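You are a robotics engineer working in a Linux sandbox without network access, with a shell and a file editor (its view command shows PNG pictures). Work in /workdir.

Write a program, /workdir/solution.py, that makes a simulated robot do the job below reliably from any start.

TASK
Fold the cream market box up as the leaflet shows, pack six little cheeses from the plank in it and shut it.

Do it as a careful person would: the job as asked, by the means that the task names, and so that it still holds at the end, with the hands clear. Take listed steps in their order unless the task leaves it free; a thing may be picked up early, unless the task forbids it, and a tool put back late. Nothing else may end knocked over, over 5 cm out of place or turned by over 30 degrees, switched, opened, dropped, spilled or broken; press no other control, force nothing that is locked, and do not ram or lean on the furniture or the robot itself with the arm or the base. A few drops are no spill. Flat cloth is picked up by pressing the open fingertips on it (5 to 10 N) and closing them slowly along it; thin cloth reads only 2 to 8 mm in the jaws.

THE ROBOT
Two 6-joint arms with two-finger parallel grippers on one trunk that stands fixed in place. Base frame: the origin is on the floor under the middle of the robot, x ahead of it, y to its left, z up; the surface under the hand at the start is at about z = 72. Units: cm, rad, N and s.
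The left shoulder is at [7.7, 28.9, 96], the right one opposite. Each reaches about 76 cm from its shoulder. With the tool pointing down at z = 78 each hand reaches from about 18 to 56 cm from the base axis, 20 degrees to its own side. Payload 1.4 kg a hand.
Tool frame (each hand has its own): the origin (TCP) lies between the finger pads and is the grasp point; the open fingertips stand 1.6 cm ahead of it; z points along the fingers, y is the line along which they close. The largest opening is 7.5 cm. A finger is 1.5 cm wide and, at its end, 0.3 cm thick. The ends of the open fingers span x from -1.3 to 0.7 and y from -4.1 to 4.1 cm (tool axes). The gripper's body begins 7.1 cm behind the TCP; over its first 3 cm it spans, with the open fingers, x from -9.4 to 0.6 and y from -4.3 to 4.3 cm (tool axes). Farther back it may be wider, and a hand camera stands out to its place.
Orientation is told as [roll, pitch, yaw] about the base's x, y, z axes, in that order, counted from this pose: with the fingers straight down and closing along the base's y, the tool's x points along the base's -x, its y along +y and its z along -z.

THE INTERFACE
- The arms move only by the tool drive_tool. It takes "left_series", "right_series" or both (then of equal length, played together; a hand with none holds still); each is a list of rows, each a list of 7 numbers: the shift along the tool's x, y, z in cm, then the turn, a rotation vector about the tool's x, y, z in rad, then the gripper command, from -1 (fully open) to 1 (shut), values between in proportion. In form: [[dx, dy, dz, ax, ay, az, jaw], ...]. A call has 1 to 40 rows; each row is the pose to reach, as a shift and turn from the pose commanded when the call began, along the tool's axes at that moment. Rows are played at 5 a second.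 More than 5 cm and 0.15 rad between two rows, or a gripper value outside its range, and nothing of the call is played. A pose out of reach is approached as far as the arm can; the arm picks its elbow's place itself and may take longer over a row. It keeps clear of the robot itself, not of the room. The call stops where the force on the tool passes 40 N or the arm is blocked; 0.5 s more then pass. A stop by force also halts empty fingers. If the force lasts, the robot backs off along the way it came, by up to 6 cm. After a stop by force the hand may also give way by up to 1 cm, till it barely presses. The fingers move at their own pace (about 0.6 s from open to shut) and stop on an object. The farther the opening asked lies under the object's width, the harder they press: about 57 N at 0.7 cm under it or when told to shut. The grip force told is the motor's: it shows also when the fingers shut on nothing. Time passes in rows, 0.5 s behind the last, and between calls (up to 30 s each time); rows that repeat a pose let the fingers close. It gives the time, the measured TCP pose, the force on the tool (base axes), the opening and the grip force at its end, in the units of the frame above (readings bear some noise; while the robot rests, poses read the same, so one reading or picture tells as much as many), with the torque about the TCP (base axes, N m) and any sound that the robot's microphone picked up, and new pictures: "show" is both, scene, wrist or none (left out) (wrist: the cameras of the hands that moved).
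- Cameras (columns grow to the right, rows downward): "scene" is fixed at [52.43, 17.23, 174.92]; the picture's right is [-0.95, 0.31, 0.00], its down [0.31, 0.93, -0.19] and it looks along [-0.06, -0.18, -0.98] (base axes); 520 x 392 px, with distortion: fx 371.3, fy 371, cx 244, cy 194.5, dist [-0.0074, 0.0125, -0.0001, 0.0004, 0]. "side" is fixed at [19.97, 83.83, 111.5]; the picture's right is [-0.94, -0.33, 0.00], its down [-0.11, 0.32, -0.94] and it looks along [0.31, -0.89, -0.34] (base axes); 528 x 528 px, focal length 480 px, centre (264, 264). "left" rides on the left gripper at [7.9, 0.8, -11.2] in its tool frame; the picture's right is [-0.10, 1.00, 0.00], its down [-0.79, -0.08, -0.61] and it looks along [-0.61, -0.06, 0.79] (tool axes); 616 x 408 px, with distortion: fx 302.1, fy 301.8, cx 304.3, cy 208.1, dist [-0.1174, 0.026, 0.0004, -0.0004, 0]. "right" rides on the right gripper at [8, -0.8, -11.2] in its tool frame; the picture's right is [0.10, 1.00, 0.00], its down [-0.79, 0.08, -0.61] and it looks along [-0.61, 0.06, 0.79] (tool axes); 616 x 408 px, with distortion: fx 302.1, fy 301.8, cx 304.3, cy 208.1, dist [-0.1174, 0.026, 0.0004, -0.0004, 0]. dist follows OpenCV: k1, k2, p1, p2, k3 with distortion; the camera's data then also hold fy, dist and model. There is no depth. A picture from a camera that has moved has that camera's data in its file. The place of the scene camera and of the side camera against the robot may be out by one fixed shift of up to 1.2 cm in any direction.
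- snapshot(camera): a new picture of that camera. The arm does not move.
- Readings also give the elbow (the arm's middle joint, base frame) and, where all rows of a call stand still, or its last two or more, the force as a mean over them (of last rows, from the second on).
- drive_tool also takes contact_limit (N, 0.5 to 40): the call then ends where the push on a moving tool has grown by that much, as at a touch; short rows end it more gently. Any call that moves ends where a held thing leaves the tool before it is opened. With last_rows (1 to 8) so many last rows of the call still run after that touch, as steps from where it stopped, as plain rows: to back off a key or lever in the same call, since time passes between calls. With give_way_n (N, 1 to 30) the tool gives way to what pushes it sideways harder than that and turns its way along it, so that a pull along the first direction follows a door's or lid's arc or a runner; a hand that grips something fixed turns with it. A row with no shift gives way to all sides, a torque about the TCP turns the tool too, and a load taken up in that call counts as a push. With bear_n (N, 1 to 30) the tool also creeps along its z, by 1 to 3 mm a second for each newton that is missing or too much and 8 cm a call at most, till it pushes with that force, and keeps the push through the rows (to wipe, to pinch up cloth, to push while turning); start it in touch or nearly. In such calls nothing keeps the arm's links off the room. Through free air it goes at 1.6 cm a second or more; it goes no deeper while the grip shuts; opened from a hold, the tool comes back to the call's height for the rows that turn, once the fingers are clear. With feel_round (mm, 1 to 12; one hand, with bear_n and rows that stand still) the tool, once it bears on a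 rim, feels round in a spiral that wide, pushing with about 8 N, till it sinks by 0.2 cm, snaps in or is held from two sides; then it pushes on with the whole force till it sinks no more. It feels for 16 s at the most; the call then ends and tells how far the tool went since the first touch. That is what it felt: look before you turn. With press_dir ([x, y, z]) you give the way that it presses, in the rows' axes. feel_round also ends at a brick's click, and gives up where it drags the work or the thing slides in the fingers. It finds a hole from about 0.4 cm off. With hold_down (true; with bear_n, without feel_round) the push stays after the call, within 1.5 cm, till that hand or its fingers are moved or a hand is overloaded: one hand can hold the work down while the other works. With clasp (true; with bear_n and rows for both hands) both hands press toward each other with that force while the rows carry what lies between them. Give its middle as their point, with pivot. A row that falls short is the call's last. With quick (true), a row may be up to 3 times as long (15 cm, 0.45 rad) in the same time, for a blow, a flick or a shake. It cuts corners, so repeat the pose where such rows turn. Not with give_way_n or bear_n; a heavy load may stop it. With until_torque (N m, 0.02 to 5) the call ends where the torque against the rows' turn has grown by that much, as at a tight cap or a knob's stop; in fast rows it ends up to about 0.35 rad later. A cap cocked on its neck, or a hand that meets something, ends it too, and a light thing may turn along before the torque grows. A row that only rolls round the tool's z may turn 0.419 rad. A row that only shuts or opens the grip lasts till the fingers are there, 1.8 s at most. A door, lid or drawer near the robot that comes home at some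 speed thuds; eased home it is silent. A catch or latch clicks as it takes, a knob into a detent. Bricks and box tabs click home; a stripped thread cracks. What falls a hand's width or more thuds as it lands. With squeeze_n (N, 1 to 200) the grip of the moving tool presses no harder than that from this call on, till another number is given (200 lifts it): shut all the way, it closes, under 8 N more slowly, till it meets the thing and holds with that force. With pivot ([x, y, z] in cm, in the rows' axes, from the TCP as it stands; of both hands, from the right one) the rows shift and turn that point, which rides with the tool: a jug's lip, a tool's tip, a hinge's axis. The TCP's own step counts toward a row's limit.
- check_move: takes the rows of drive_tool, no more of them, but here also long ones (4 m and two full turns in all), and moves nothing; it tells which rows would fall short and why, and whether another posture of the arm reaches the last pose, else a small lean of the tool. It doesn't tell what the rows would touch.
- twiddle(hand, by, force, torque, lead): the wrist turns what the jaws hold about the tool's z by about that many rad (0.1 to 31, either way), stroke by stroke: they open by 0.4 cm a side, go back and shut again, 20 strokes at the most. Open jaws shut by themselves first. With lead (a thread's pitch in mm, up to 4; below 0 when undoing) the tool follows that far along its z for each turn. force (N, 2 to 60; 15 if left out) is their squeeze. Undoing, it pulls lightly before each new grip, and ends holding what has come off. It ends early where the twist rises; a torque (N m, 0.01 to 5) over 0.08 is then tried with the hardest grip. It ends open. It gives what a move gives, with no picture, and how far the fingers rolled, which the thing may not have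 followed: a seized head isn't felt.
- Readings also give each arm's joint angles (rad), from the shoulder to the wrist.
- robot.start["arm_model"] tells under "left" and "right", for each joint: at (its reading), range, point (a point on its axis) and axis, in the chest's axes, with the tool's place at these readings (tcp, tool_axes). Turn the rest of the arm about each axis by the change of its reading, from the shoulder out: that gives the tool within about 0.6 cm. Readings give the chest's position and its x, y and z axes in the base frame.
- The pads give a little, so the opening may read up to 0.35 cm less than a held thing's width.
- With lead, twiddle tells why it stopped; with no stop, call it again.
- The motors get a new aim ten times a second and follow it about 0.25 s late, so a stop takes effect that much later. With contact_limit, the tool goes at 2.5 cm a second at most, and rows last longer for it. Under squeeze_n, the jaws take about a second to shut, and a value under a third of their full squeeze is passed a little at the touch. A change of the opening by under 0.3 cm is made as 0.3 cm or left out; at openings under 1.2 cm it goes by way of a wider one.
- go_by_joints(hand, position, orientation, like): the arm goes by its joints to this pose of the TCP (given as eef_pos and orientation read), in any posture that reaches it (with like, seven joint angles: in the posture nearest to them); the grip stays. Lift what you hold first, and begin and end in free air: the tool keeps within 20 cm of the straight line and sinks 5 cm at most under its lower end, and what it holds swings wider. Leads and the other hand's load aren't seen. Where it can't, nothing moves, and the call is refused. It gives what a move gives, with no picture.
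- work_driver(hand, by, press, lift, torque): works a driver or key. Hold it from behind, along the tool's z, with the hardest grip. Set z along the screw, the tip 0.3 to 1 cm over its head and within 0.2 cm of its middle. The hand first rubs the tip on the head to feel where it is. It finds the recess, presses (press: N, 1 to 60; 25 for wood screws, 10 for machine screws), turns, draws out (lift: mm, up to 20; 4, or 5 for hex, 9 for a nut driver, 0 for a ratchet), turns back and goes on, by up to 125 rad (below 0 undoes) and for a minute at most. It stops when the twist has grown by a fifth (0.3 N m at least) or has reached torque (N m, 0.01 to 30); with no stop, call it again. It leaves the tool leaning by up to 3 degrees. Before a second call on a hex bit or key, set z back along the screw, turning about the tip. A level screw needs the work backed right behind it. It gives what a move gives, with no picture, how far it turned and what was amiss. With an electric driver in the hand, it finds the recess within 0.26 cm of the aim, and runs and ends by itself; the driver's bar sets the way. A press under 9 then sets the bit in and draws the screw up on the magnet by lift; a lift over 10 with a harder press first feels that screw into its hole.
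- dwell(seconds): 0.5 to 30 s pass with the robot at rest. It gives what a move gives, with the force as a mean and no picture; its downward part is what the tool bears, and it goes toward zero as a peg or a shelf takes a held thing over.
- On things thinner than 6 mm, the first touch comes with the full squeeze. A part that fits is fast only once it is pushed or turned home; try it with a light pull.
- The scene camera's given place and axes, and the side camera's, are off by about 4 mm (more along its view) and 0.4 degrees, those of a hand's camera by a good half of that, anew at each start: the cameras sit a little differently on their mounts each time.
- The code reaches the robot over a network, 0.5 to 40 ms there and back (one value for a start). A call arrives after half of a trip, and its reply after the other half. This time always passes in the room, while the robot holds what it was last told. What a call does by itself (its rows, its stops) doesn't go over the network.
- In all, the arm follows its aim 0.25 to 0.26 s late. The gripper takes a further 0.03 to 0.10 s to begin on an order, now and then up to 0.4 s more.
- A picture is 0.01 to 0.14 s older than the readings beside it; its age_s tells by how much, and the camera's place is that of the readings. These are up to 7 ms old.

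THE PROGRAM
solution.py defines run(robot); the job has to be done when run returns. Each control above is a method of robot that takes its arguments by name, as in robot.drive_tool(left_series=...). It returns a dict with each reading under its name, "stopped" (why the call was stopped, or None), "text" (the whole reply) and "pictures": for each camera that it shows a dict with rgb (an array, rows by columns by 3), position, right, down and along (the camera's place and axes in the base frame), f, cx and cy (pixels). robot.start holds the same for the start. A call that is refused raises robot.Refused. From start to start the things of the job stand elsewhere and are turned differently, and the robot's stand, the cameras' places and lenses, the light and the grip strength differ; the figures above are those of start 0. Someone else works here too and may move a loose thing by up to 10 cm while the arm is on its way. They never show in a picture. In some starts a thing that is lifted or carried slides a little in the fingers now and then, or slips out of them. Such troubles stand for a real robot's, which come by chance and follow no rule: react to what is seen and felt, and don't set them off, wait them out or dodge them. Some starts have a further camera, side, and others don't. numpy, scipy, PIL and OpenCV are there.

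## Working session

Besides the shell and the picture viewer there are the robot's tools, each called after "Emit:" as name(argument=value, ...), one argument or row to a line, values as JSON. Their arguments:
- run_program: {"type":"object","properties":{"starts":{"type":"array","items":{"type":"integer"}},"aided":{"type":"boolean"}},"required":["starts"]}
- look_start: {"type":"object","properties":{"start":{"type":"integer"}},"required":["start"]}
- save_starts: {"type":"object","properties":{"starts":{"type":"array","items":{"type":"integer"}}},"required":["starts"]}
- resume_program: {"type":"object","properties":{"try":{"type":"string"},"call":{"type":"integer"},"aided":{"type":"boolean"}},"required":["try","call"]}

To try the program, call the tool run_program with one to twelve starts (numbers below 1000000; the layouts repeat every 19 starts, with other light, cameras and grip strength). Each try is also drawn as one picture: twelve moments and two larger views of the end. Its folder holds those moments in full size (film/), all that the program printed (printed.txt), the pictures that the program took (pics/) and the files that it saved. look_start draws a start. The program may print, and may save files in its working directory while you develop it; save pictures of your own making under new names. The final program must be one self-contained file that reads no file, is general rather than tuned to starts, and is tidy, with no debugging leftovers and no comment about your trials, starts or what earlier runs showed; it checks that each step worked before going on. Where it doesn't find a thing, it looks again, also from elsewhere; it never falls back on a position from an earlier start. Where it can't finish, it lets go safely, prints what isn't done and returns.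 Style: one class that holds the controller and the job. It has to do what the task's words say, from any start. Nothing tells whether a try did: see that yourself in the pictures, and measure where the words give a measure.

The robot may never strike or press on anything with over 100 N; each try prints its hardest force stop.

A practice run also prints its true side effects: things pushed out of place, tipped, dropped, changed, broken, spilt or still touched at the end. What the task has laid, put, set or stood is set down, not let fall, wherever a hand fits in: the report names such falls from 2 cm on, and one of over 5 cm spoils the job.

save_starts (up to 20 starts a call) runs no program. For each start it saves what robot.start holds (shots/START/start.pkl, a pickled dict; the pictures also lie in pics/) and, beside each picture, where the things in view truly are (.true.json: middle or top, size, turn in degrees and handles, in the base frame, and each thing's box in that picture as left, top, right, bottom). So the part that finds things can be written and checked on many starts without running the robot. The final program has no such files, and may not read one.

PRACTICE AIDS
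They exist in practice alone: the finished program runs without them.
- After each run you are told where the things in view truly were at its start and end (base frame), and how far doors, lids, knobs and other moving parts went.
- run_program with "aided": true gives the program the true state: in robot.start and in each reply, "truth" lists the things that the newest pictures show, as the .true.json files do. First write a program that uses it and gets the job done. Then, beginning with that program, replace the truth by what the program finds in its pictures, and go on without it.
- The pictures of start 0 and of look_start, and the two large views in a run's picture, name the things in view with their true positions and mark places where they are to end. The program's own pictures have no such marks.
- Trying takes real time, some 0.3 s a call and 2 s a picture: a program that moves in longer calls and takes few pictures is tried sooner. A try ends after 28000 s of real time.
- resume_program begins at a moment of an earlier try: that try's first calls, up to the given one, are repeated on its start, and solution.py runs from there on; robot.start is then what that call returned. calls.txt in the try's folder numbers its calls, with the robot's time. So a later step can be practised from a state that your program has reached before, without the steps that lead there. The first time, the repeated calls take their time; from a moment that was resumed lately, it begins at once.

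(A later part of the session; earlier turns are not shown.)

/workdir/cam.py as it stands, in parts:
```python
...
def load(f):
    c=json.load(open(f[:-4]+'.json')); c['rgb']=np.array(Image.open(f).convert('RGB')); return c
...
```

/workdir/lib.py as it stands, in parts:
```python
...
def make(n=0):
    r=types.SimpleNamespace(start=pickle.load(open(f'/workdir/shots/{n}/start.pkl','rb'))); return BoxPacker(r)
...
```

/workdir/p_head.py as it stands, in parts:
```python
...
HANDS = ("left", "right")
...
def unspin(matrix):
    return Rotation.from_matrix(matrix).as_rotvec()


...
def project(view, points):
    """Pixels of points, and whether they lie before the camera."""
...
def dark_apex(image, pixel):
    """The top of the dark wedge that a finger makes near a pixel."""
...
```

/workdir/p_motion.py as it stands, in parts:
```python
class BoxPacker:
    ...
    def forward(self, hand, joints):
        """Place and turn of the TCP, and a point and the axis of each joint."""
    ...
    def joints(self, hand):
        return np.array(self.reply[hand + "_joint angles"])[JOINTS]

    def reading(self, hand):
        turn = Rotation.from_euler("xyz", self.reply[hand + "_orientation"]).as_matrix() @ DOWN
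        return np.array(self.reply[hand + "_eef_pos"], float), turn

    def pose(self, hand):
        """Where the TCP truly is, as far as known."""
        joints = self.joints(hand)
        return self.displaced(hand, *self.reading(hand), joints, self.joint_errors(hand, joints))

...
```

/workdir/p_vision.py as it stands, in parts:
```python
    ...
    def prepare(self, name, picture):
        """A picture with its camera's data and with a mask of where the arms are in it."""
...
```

```bash
cd /workdir && python3 replay.py 063_start0 2>&1 | cut -c1-220; python3 - <<'E'
import json
for n in range(19):
    T=json.load(open(f'/workdir/shots/{n}/pics/000_scene.true.json'))['things']
    b=[x for x in T if x['name']=='cream market box'][0]
    print(n,[round(v,1) for v in b['centre'][:2]],round(b['yaw']+90), len([x for x in T if x['name']=='little cheese']),end=' | ')
E
```

```text
search 0.6772342649897585
2 1.00/303 1.2s box (-1.35 0.61 0.65)
4 1.00/191 0.1s box (-0.38 0.38 0.67) l(0.27 -0.28 0.07)
6 1.00/233 0.1s box (-0.14 0.28 0.72) l(0.08 -0.28 0.24)
8 0.99/129 0.1s box (0.06 0.10 0.62) l(0.18 -0.21 0.06)
10 1.00/184 0.1s box (-0.06 0.14 0.55) l(0.26 -0.17 -0.00)
12 1.00/223 0.1s box (0.10 -0.05 0.51) l(0.62 -0.03 0.55)
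15 0.99/178 0.1s box (0.01 -0.17 0.25) r(-0.09 0.17 -0.62)
17 1.00/201 0.1s box (-0.16 -0.43 -0.11) r(0.09 -0.22 -0.43)
19 1.00/147 0.1s box (-0.28 -0.66 -0.39) r(0.59 0.23 -0.03)
21 1.00/112 0.0s box (-0.32 -0.74 -0.55) r(0.34 0.21 0.13)
23 0.99/193 0.1s box (-0.31 -0.76 -0.49) r(-0.15 -0.04 -0.23)
28 0.99/608 0.2s box (-0.29 -0.74 -0.59) l(0.68 0.07 0.04) r(0.22 0.03 -0.03)
46 0.97/464 0.2s box (-0.25 -0.65 -0.95) l(0.72 -0.03 0.14) r(-0.19 -0.16 0.30)
59 0.99/421 0.2s box (-0.29 -0.83 -0.89) l(0.64 0.12 0.10) r(0.27 0.05 0.24) RS=87+3
70 0.96/380 0.1s box (-0.32 -0.89 -0.82) l(0.68 -0.29 0.30) r(0.46 0.17 0.30)
81 0.94/430 0.1s box (-0.20 -0.69 -1.25) l(0.48 0.05 0.05) r(0.15 -0.11 0.22)
90 0.98/358 0.1s box (-0.20 -0.69 -0.81) l(0.44 0.06 -0.04) r(0.20 -0.19 0.01)
101 0.99/340 0.1s box (-0.18 -0.81 -0.70) l(0.48 0.15 -0.04) r(0.32 0.53 0.17)
112 0.96/360 0.1s box (-0.15 -0.77 -1.00) l(0.45 0.05 -0.04) r(0.27 0.28 0.10) RFE=82+3
117 0.81/382 0.1s box (-0.16 -0.83 -0.85) l(0.47 0.10 -0.04) r(0.18 0.31 0.16) RS=92-23 RFE=82+4
{'left': array([ 0.9 , -0.1 , -0.18, -0.54, -1.03, -1.63]), 'right': array([-0.66,  0.44, -0.27,  2.28,  2.74, -2.66])} {'left': array([-0.16, -0.08,  0.56,  0.01,  0.  , -0.  ]), 'right': array([ 0.06,  0.12, -0.09,  0.
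[('l', '(7.5 -2.0)', 3), ('l', '(-6.2 1.1)', 5), ('l', '(3.1 3.1)', 7), ('l', '(-0.7 4.0)', 7), ('l', '(0.7 2.8)', 4), ('l', '(0.2 2.9)', 4), ('l', '(-6.1 -1.9)', 18), ('l', '(-6.7 -1.4)', 22), ('l', '(-5.7 -1.7)', 17), 
0 [41.6, 13.0] 2 6 | 1 [44.5, 17.4] 3 6 | 2 [41.8, 14.7] 3 6 | 3 [44.2, 13.5] 4 6 | 4 [44.7, 12.8] 24 6 | 5 [45.1, 16.6] -1 6 | 6 [46.2, 13.8] 7 6 | 7 [41.6, 15.3] 24 6 | 8 [43.4, 14.0] 3 6 | 9 [43.1, 13.3] 7 6 | 10 [43.0, 12.1] 14 6 | 11 [44.1, 17.1] 8 6 | 12 [43.2, 17.0] -23 6 | 13 [41.6, 14.1] 13 6 | 14 [45.7, 16.7] 30 6 | 15 [48.2, 17.1] 16 6 | 16 [41.3, 18.6] -31 6 | 17 [41.6, 15.8] -3 6 | 18 [42.3, 17.7] -15 6 | 
```

```bash
cd /workdir && cat > tmp/a.py <<'E'
exec(open('/workdir/lib.py').read())
tiles=[]
for run in ('063_start0','063_start5'):
    n=int(run[-1]); c=make(n)
    for s in pickle.load(open(f'runs/{run}/shots.pkl','rb'))[1:11]:
        c.reply=s['reply']; (k,p),=s['pictures'].items(); v=c.prepare(k,p)
        place,turn=c.pose(k); half=c.reply[k+'_grip_width']/2+.17; out=[]; row=[]
        for side in (1,-1):
            px=project(v,(place+turn@(0.6,side*half,1.68))[None])[0][0]; a=dark_apex(v.image,px); out.append(a-px)
            l,t=np.round(px).astype(int)-30; im=cv2.resize(np.clip(v.image[t:t+70,l:l+60]*1.5,0,255).astype(np.uint8),None,fx=3,fy=3,interpolation=cv2.INTER_CUBIC)
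            for q,col in((px,(0,255,0)),(a,(255,0,0))): cv2.circle(im,tuple(np.round((q-(l,t)+.5)*3).astype(int).clip(-99,999)),2,col,-1)
            row.append(im)
        print(run,k,np.round(out,1).tolist(),c.reply[k+'_grip_width']); tiles.append(np.hstack(row))
cv2.imwrite('tmp/t.png',np.hstack([np.vstack(tiles[i:i+5]) for i in range(0,20,5)])[...,::-1])
E
python3 tmp/a.py
```

```text
063_start0 left [[7.5, -2.0], [-0.9, -0.7]] 7.49
063_start0 left [[9.1, 1.4], [0.6, 2.3]] 7.49
063_start0 left [[8.1, 3.0], [0.3, 4.7]] 7.49
063_start0 left [[1.7, -0.5], [-6.0, 0.6]] 7.49
063_start0 left [[1.4, 0.1], [-7.0, 1.7]] 7.49
063_start0 right [[-3.0, -1.3], [-2.3, -0.3]] 7.49
063_start0 right [[-2.0, -1.6], [-0.9, -0.6]] 7.49
063_start0 right [[-2.0, -1.6], [-1.3, -0.7]] 7.49
063_start0 right [[-3.2, 0.0], [-2.0, 0.8]] 7.49
063_start0 right [[-3.6, 0.4], [-2.6, 0.8]] 7.49
063_start5 left [[-1.0, -6.9], [-5.6, -5.7]] 7.5
063_start5 left [[-1.1, -4.4], [-5.6, -3.5]] 7.5
063_start5 left [[-2.5, -2.2], [-6.8, -1.3]] 7.5
063_start5 left [[-5.1, -7.6], [-9.4, -6.2]] 7.5
063_start5 left [[613.7, 838.0], [-20.9, -14.0]] 7.5
063_start5 right [[5.7, -0.5], [-3.1, -1.4]] 7.5
063_start5 right [[5.6, -0.9], [-3.0, -1.9]] 7.5
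063_start5 right [[6.1, -0.2], [-2.3, -1.3]] 7.5
063_start5 right [[4.1, 1.0], [-4.2, 0.3]] 7.5
063_start5 right [[4.2, 0.1], [-25.2, -20.5]] 7.5
```

View /workdir/tmp/t.png

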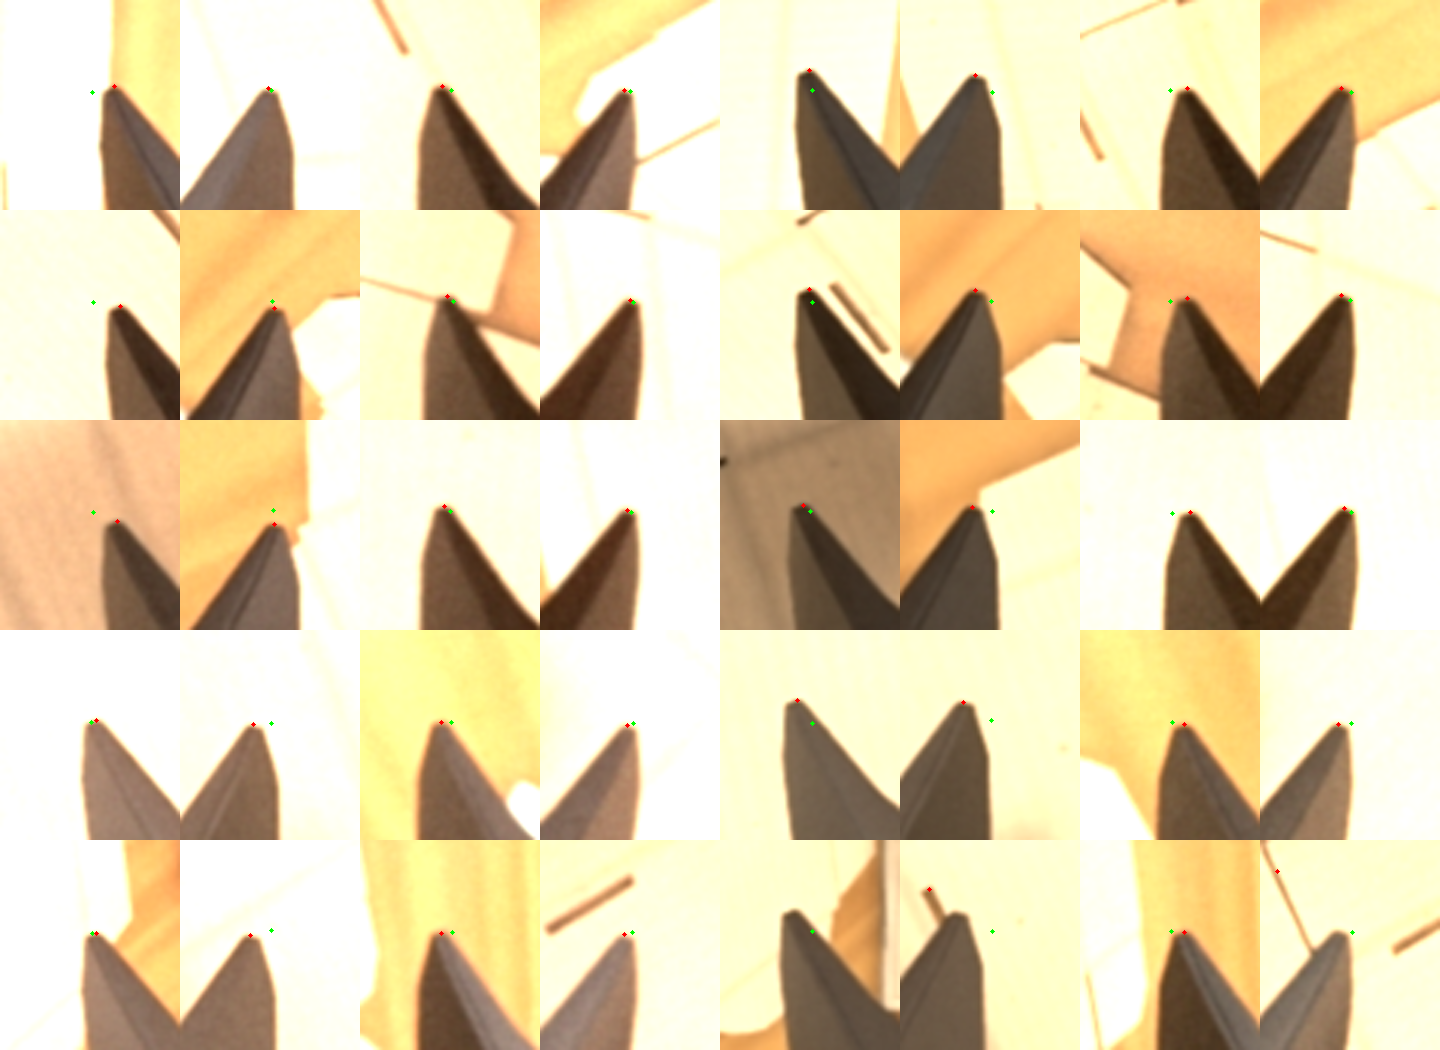

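```bash
cd /workdir && cat > tmp/a.py <<'E'
exec(open('/workdir/lib.py').read())
for run in ('063_start0','063_start5'):
    n=int(run[-1]); c=make(n)
    for s in pickle.load(open(f'runs/{run}/shots.pkl','rb'))[1:11]:
        c.reply=s['reply']; (k,p),=s['pictures'].items(); v=c.prepare(k,p)
        place,turn=c.pose(k); half=c.reply[k+'_grip_width']/2+.17; out=[]
        for side in (1,-1):
            px=project(v,(place+turn@(0.6,side*half,1.68))[None])[0][0]; out.append(dark_apex(v.image,px))
        r,f=c.reading(k)
        print(run,k,np.round(out,1).tolist(),f.T@(v.given[0]-r),np.degrees(unspin(f.T@v.given[1])),p.get('age_s'))
print(p.keys())
E
python3 tmp/a.py; python3 - <<'E'
exec(open('/workdir/lib.py').read())
for n in range(19):
    c=make(n); o=[]
    for k in HANDS:
        p=c.reply['pictures'][k]; v=c.prepare(k,p); r,f=c.reading(k); out=[]
        place,turn=c.pose(k); half=c.reply[k+'_grip_width']/2+.17
        for side in (1,-1):
            px=project(v,(place+turn@(0.6,side*half,1.68))[None])[0][0]; out.append(dark_apex(v.image,px)-px)
        o+=[f.T@(v.given[0]-r),np.round(out,1).tolist()]
    print(n,*o,round(p['f']))
E
```

```text
063_start0 left [[388.7, 161.2], [221.8, 176.0]] [  8.07   0.88 -11.1 ] [-28.51 -31.29  91.73] 0.083
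063_start0 left [[388.5, 161.5], [221.7, 176.0]] [  7.95   0.96 -11.18] [-28.55 -31.33  91.76] 0.089
063_start0 left [[388.5, 161.2], [221.7, 176.2]] [  7.86   0.93 -11.17] [-28.55 -31.44  91.62] 0.107
063_start0 left [[388.5, 161.5], [221.8, 176.0]] [  8.01   0.64 -11.11] [-28.36 -31.32  91.76] 0.092
063_start0 left [[388.4, 161.5], [221.8, 176.2]] [  8.02   0.62 -11.18] [-28.33 -31.4   91.7 ] 0.083
063_start0 right [[381.7, 173.2], [223.4, 160.5]] [  7.95  -0.86 -11.11] [-30.65 -27.61  81.  ] 0.084
063_start0 right [[381.4, 173.2], [223.4, 160.5]] [  7.99  -0.8  -11.1 ] [-30.71 -27.7   81.01] 0.093
063_start0 right [[381.7, 173.2], [223.4, 160.5]] [  7.99  -0.81 -11.1 ] [-30.68 -27.7   81.  ] 0.076
063_start0 right [[381.6, 173.2], [223.4, 160.2]] [  7.87  -0.82 -11.13] [-30.52 -27.64  81.06] 0.098
063_start0 right [[381.5, 173.5], [223.4, 160.0]] [  7.87  -0.85 -11.16] [-30.51 -27.65  81.04] 0.072
063_start5 left [[380.1, 154.8], [216.6, 169.5]] [  7.99   0.89 -11.11] [-28.48 -31.3   91.74] 0.019
063_start5 left [[380.1, 154.8], [216.4, 169.2]] [  7.88   0.9  -11.17] [-28.44 -31.34  91.78] 0.03
063_start5 left [[380.1, 154.8], [216.3, 169.5]] [  7.81   0.82 -11.2 ] [-28.55 -31.38  91.79] 0.031
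063_start5 left [[380.0, 154.8], [216.6, 169.5]] [  8.03   0.72 -11.09] [-28.44 -31.39  91.71] 0.031
063_start5 left [[1000.0, 1000.0], [207.1, 161.8]] [  8.07   0.68 -11.16] [-28.38 -31.44  91.93] 0.019
063_start5 right [[389.2, 174.0], [221.6, 159.8]] [  8.    -0.79 -11.14] [-30.66 -27.71  81.11] 0.025
063_start5 right [[389.3, 174.0], [221.6, 159.8]] [  8.01  -0.79 -11.11] [-30.66 -27.73  81.15] 0.026
063_start5 right [[389.2, 174.2], [221.6, 160.0]] [  7.99  -0.75 -11.11] [-30.67 -27.73  81.22] 0.028
063_start5 right [[389.2, 174.0], [221.6, 159.8]] [  7.9   -0.84 -11.14] [-30.62 -27.72  81.12] 0.04
063_start5 right [[389.1, 174.0], [201.0, 139.8]] [  7.93  -0.85 -11.19] [-30.48 -27.64  81.11] 0.051
dict_keys(['position', 'right', 'down', 'along', 'f', 'cx', 'cy', 'fy', 'dist', 'model', 'age_s', 'rgb'])
0 [  8.04   0.89 -11.1 ] [[7.5, -2.0], [-0.8, -0.4]] [  7.93  -0.83 -11.1 ] [[-2.7, -1.0], [-1.6, -0.5]] 302
1 [  7.85   0.73 -11.12] [[-2.7, 8.6], [-5.0, 8.8]] [  7.98  -0.76 -11.14] [[-0.1, 0.4], [1.0, 0.1]] 302
2 [  8.1    0.71 -11.07] [[-2.5, 3.1], [-2.4, 2.7]] [  7.9   -0.74 -11.13] [[-3.4, -1.6], [-4.1, -1.3]] 302
3 [  8.04   0.74 -11.13] [[-6.0, -0.3], [-8.7, 0.6]] [  7.88  -0.74 -11.13] [[0.9, 2.6], [-3.3, 2.3]] 302
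4 [  7.87   0.89 -11.11] [[1.6, 2.3], [-3.2, 2.4]] [  7.96  -0.83 -11.1 ] [[1.7, 2.8], [5.4, 0.9]] 302
5 [  7.95   0.88 -11.12] [[-1.3, -6.1], [-5.8, -5.3]] [  7.93  -0.81 -11.15] [[4.5, 0.7], [-3.8, -0.4]] 302
6 [  7.98   0.69 -11.14] [[-3.8, 0.3], [-3.5, 0.3]] [  7.93  -0.75 -11.13] [[1.1, -0.7], [-1.2, -0.9]] 302
7 [  7.86   0.85 -11.11] [[-0.9, -2.8], [-2.4, -2.0]] [  7.98  -0.84 -11.13] [[-2.7, -1.7], [-5.4, -1.9]] 302
8 [  7.82   0.82 -11.11] [[5.5, 6.8], [3.2, 6.6]] [  8.    -0.78 -11.12] [[8.0, -0.3], [5.6, -0.5]] 302
9 [  7.83   0.72 -11.1 ] [[-2.5, 0.3], [-6.4, 1.1]] [  8.03  -0.73 -11.1 ] [[5.3, -3.3], [1.5, -3.9]] 302
10 [  7.82   0.85 -11.11] [[0.8, 1.2], [1.5, 0.6]] [  7.99  -0.79 -11.14] [[1.3, 1.4], [2.3, 1.5]] 302
11 [  8.03   0.68 -11.15] [[-1.5, 3.9], [-5.4, 4.8]] [  7.95  -0.74 -11.11] [[3.6, 2.8], [0.8, 2.1]] 302
12 [  7.82   0.77 -11.11] [[1.6, 2.2], [-2.1, 1.5]] [  7.97  -0.8  -11.13] [[-3.8, 0.6], [774.9, 838.6]] 302
13 [  7.87   0.77 -11.12] [[2.8, 0.9], [2.9, 0.9]] [  7.97  -0.78 -11.14] [[-1.7, -1.5], [-3.5, -2.3]] 302
14 [  7.81   0.75 -11.15] [[-3.8, 2.7], [-2.7, 2.3]] [  8.02  -0.8  -11.11] [[4.7, 7.7], [-2.2, 7.0]] 302
15 [  8.02   0.7  -11.15] [[-1.2, -0.8], [-1.3, -0.4]] [  7.94  -0.74 -11.14] [[-2.2, 3.9], [-0.5, 4.0]] 302
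16 [  7.92   0.89 -11.14] [[3.1, 0.1], [6.5, -1.0]] [  7.94  -0.83 -11.17] [[-3.6, 1.3], [-2.5, 1.6]] 302
17 [  7.96   0.62 -11.1 ] [[-2.4, 1.8], [-4.6, 2.5]] [  7.97  -0.69 -11.12] [[3.1, -0.5], [1.5, -1.2]] 302
18 [  8.1    0.74 -11.1 ] [[1.3, -2.3], [2.3, -2.3]] [  7.92  -0.73 -11.09] [[6.8, -0.0], [3.8, -0.7]] 302
```

```bash
cd /workdir && cat > tmp/a.py <<'E'
exec(open('/workdir/lib.py').read())
for run in ('063_start0','063_start5'):
  n=int(run[-1]); c=make(n)
  for k in HANDS:
    D=[]
    for s in pickle.load(open(f'runs/{run}/shots.pkl','rb')):
        if k not in s['pictures']: continue
        c.reply=s['reply']; p=s['pictures'][k]; r,f=c.reading(k); q=c.joints(k); a,b,P,A=c.forward(k,q)
        D.append((np.array(p['position']),r,f,a,b,q,P,A))
    cam,r,f,a,b,q,P,A=map(np.array,zip(*D))
    x=np.einsum('nji,nj->ni',f,cam-r); y=np.einsum('nji,nj->ni',b,cam-a); z=np.einsum('nji,nj->ni',b,r-a)
    print(run,k,len(D),'cam-read',x.std(0),'cam-fk',y.std(0),'read-fk',z.std(0), 'rot',np.degrees([unspin(u.T@w) for u,w in zip(f,b)]).std(0))
    # cam-read = f@m + base offset
    M=np.vstack([np.hstack([F,np.eye(3)]) for F in f]); t=(cam-r).ravel(); w=np.linalg.lstsq(M,t,rcond=None)[0]; print('  base',w,(M@w-t).std())
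    if k=='left' and n==0:
        for i in range(len(D)): print(x[i],z[i],(r-a)[i],q[i])
E
python3 tmp/a.py
```

```text
063_start0 left 14 cam-read [0.06 0.11 0.03] cam-fk [0.06 0.12 0.04] read-fk [0.02 0.03 0.02] rot [0.06 0.06 0.06]
  base [  7.96   0.78 -11.2   -0.11   0.09  -0.09] 0.01489425070286217
[  8.07   0.88 -11.1 ] [ 0.01 -0.02  0.01] [-0.01 -0.02 -0.01] [0.37 0.23 1.62 1.3  1.58 0.41]
[  7.95   0.96 -11.18] [-0.02 -0.04 -0.02] [ 0.03 -0.01  0.03] [0.83 0.15 1.99 0.61 1.77 1.71]
[  7.86   0.93 -11.17] [0.01 0.01 0.03] [-0.01 -0.02 -0.02] [0.12 0.99 0.8  1.26 0.97 1.41]
[  8.01   0.64 -11.11] [-0.02  0.03 -0.03] [ 0.02 -0.03  0.02] [ 0.55  0.99  0.95  1.21  2.02 -1.16]
[  8.02   0.62 -11.18] [-0.02  0.01 -0.02] [-0.01 -0.02  0.02] [ 0.27 -0.4   2.57  0.29  1.76 -1.5 ]
[  8.07   0.83 -11.15] [ 0.01 -0.01 -0.02] [-0.01 -0.    0.02] [ 0.01  0.61  1.67  0.91  1.33 -0.13]
[  8.09   0.86 -11.15] [0.01 0.02 0.  ] [-0.01  0.01 -0.01] [ 0.03  0.47  2.38 -0.27  1.6   0.13]
[  8.03   0.95 -11.12] [ 0.01 -0.02  0.03] [ 0.   -0.03 -0.02] [-0.09  0.79  1.41  0.88  1.28  0.28]
[  7.98   0.62 -11.16] [ 0.01 -0.07  0.02] [-0.04  0.04 -0.04] [ 0.36  0.02  2.51  0.38  1.36 -1.85]
[  8.02   0.93 -11.13] [0.02 0.03 0.03] [-0.03  0.02 -0.04] [0.04 0.71 1.57 1.01 1.31 0.12]
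[  8.08   0.88 -11.09] [-0.03 -0.02  0.04] [ 0.02 -0.02 -0.04] [0.15 1.1  1.12 1.11 1.55 0.05]
[  8.04   0.86 -11.09] [ 0.05 -0.   -0.01] [-0.04  0.    0.02] [0.19 0.93 1.46 0.94 1.55 0.08]
[  8.04   0.88 -11.12] [-0.04 -0.02 -0.02] [ 0.04 -0.02  0.01] [0.21 0.83 1.67 0.83 1.55 0.24]
[  8.04   0.87 -11.09] [-0.03 -0.02 -0.04] [ 0.04 -0.02  0.03] [0.21 0.83 1.67 0.83 1.55 0.24]
063_start0 right 14 cam-read [0.05 0.04 0.02] cam-fk [0.06 0.05 0.03] read-fk [0.02 0.04 0.03] rot [0.07 0.06 0.07]
  base [  7.95  -0.78 -11.2    0.06  -0.03  -0.08] 0.01617378228584762
063_start5 left 17 cam-read [0.07 0.09 0.03] cam-fk [0.07 0.1  0.04] read-fk [0.02 0.03 0.03] rot [0.05 0.06 0.04]
  base [  7.96   0.77 -11.21  -0.01   0.13  -0.08] 0.017264654562142736
063_start5 right 17 cam-read [0.04 0.04 0.03] cam-fk [0.05 0.05 0.04] read-fk [0.03 0.03 0.03] rot [0.06 0.05 0.06]
  base [  7.96  -0.78 -11.19   0.02  -0.05  -0.07] 0.018618858748227118
```

```bash
cd /workdir && cp p_head.py p_motion.py p_vision.py p_job.py dev.py old/ 2>/dev/null; for f in p_head p_motion p_vision p_job dev; do cp $f.py old/${f}_063.py; done
python3 - <<'E'
import pickle,glob
for d in sorted(glob.glob('/workdir/runs/0[3-6]*')):
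    try: S=pickle.load(open(d+'/shots.pkl','rb'))
    except Exception as e: continue
    k=[(s['n'],''.join(x[0] for x in s['pictures'])) for s in S if 'right' in s['pictures'] and 4.5<s['reply']['right_grip_width']<5.3]
    if k: print(d,len(S),k,list(S[0].keys()))
E
grep -l "heard" runs/0[3-6]*/log.txt | head -20; grep -h "click" runs/*/log.txt | cut -c1-250 | tail -5
```

```text
/workdir/runs/057_start0 10 [(154, 'r'), (162, 'r'), (170, 'r'), (178, 'r'), (186, 'r'), (194, 'r')] ['n', 'pictures', 'reply', 'true', 'seen', 'box', 'angles', 'origin', 'yaw']
/workdir/runs/062_start0 10 [(155, 'r'), (163, 'r'), (171, 'r'), (179, 'r'), (187, 'r'), (195, 'r')] ['n', 'pictures', 'reply', 'true', 'seen', 'box', 'angles', 'origin', 'yaw']
/workdir/runs/063_start0 20 [(46, 'slr'), (90, 'slr'), (101, 'slr')] ['n', 'pictures', 'reply', 'true', 'seen', 'box', 'angles', 'origin', 'yaw', 'events', 'cheeses']
/workdir/runs/063_start5 23 [(90, 'slr'), (101, 'slr')] ['n', 'pictures', 'reply', 'true', 'seen', 'box', 'angles', 'origin', 'yaw', 'events', 'cheeses']
runs/038_start0/log.txt
runs/040_start0/log.txt
runs/055_start0/log.txt
119  r(-7.6 -3.3 1.0) d(-0.8 -0.3 -1.3) F(0.8 2.4 18.1) w0.91 B(0.1 -0.0)+0/0 LS=90 IW=100 FW=90 RFE=90 WT=81 LBE=79 LFE=90 RS=89  heard: click, click
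93 press r(-7.0 -3.0 7.7) d(-0.2 -0.0 -0.3) F(-1.1 -0.8 -0.1) B(0.1 0.3)-0/0 LS=90 WT=80 RFE=90 IW=99 LBE=79 FW=90 LFE=90 RS=89  heard: click, click
```

```bash
cd /workdir && python3 - <<'E'
exec(open('/workdir/lib.py').read())
S=pickle.load(open('runs/062_start0/shots.pkl','rb'))
print([(s['n'],list(s['pictures'])) for s in S])
ims=[]
for s in S:
    for k,p in s['pictures'].items():
        im=p['rgb']
        if k!='scene': ims.append(cv2.resize(im[::-1,::-1],(462,306),interpolation=cv2.INTER_AREA))
        else: ims.append(cv2.resize(im[20:224,150:458],(462,306),interpolation=cv2.INTER_CUBIC))
ims=ims[:12]+[ims[0]*0]*(12-len(ims))
cv2.imwrite('tmp/t.png',np.vstack([np.hstack(ims[i:i+3]) for i in range(0,12,3)])[...,::-1])
print([x for x in S[0]['reply']['truth'] if x['name']=='little cheese'][:1])
E
sed -n 1,200p runs/040_start0/log.txt | grep -n -B8 -A3 "click" | cut -c1-200
```

```text
[(152, ['scene']), (155, ['right']), (163, ['right']), (171, ['right']), (179, ['right']), (187, ['right']), (195, ['right']), (215, ['side']), (218, ['side']), (225, ['side'])]
[{'name': 'little cheese', 'centre': [45.0, -17.7, 74.2], 'size': [5.1, 5.1, 2.4], 'yaw': 120.0, 'tilt': 0, 'foot_top_z': [73.0, 75.4]}]
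6-85 t125 r(-4.0 -3.3 2.2) d(-0.6 -0.3 -0.8) F(3.0 2.8 4.7) B(-0.1 0.1)-0/0 LS=90 RFE=92 IW=34 WT=98 FW=90 LBE=79 LFE=90 RS=90 
7-86 t145 r(-5.0 -3.3 1.7) d(-0.7 -0.3 -0.4) F(-1.2 -1.0 4.2) B(-0.1 0.1)-0/0 LS=90 RFE=91 IW=49 FW=90 WT=97 LBE=79 LFE=90 RS=90 
8-87 low r(-6.2 -3.3 1.3) d(-0.8 -0.3 0.6) F(-1.7 -1.7 5.0) w3.61 B(-0.1 0.1)-0/0 LS=90 RFE=90 IW=47 FW=90 WT=97 LBE=79 LFE=90 RS=90 
9-88 shut r(-7.3 -3.2 1.3) d(-0.5 -0.2 0.6) F(-0.2 1.1 3.3) w0.87 B(0.1 0.2)-0/0 LS=90 RFE=90 IW=110 FW=90 WT=70 LBE=79 LFE=90 RS=88 
10-89  r(-7.1 -3.1 2.8) d(-0.3 -0.1 -0.7) F(-2.9 -1.3 -0.6) B(0.1 0.2)-0/0 LS=90 RFE=90 WT=70 IW=108 FW=90 LBE=79 LFE=90 RS=88 
11-90  r(-7.3 -3.2 3.1) d(-0.5 -0.2 -0.4) F(-1.6 0.1 -0.2) w0.87 B(0.1 0.2)-0/0 LS=90 RFE=90 WT=69 IW=111 FW=90 LBE=79 LFE=90 RS=88 
12-91 drag r(-7.3 -3.2 3.0) d(-0.5 -0.2 0.5) F(-4.5 -2.6 0.7) w0.91 B(0.1 0.2)-0/0 LS=90 RFE=90 WT=79 IW=102 FW=90 LBE=79 LFE=90 RS=89 
13-92  r(-7.0 -2.9 6.4) d(-0.2 0.1 -0.6) F(-1.4 -2.1 -0.3) B(0.1 0.3)-0/0 LS=90 WT=78 RFE=90 IW=101 FW=90 LBE=79 LFE=90 RS=89 
14:93 press r(-7.0 -3.0 7.7) d(-0.2 -0.0 -0.3) F(-1.1 -0.8 -0.1) B(0.1 0.3)-0/0 LS=90 WT=80 RFE=90 IW=99 LBE=79 FW=90 LFE=90 RS=89  heard: click, click
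15-94  r(-8.2 -24.9 15.8) d(-0.2 0.1 -0.2) F(-1.6 -0.9 -1.4) B(0.1 0.3)-0/0 LS=90 LBE=79 LFE=90 IW=99 WT=80 FW=90 
16-95  l(0.1 9.9 8.0) d(-0.1 0.0 -0.5) F(5.1 -0.4 -0.5) B(0.1 0.3)-0/0 LS=90 LBE=79 LFE=90 WT=80 IW=99 FW=90 
17-96  l(1.9 9.6 8.6) d(-0.1 -0.0 -0.4) F(1.8 0.3 0.3) B(0.0 0.0)+0/0 LS=90 LBE=79 LFE=90 WT=80 IW=99 FW=90 
```

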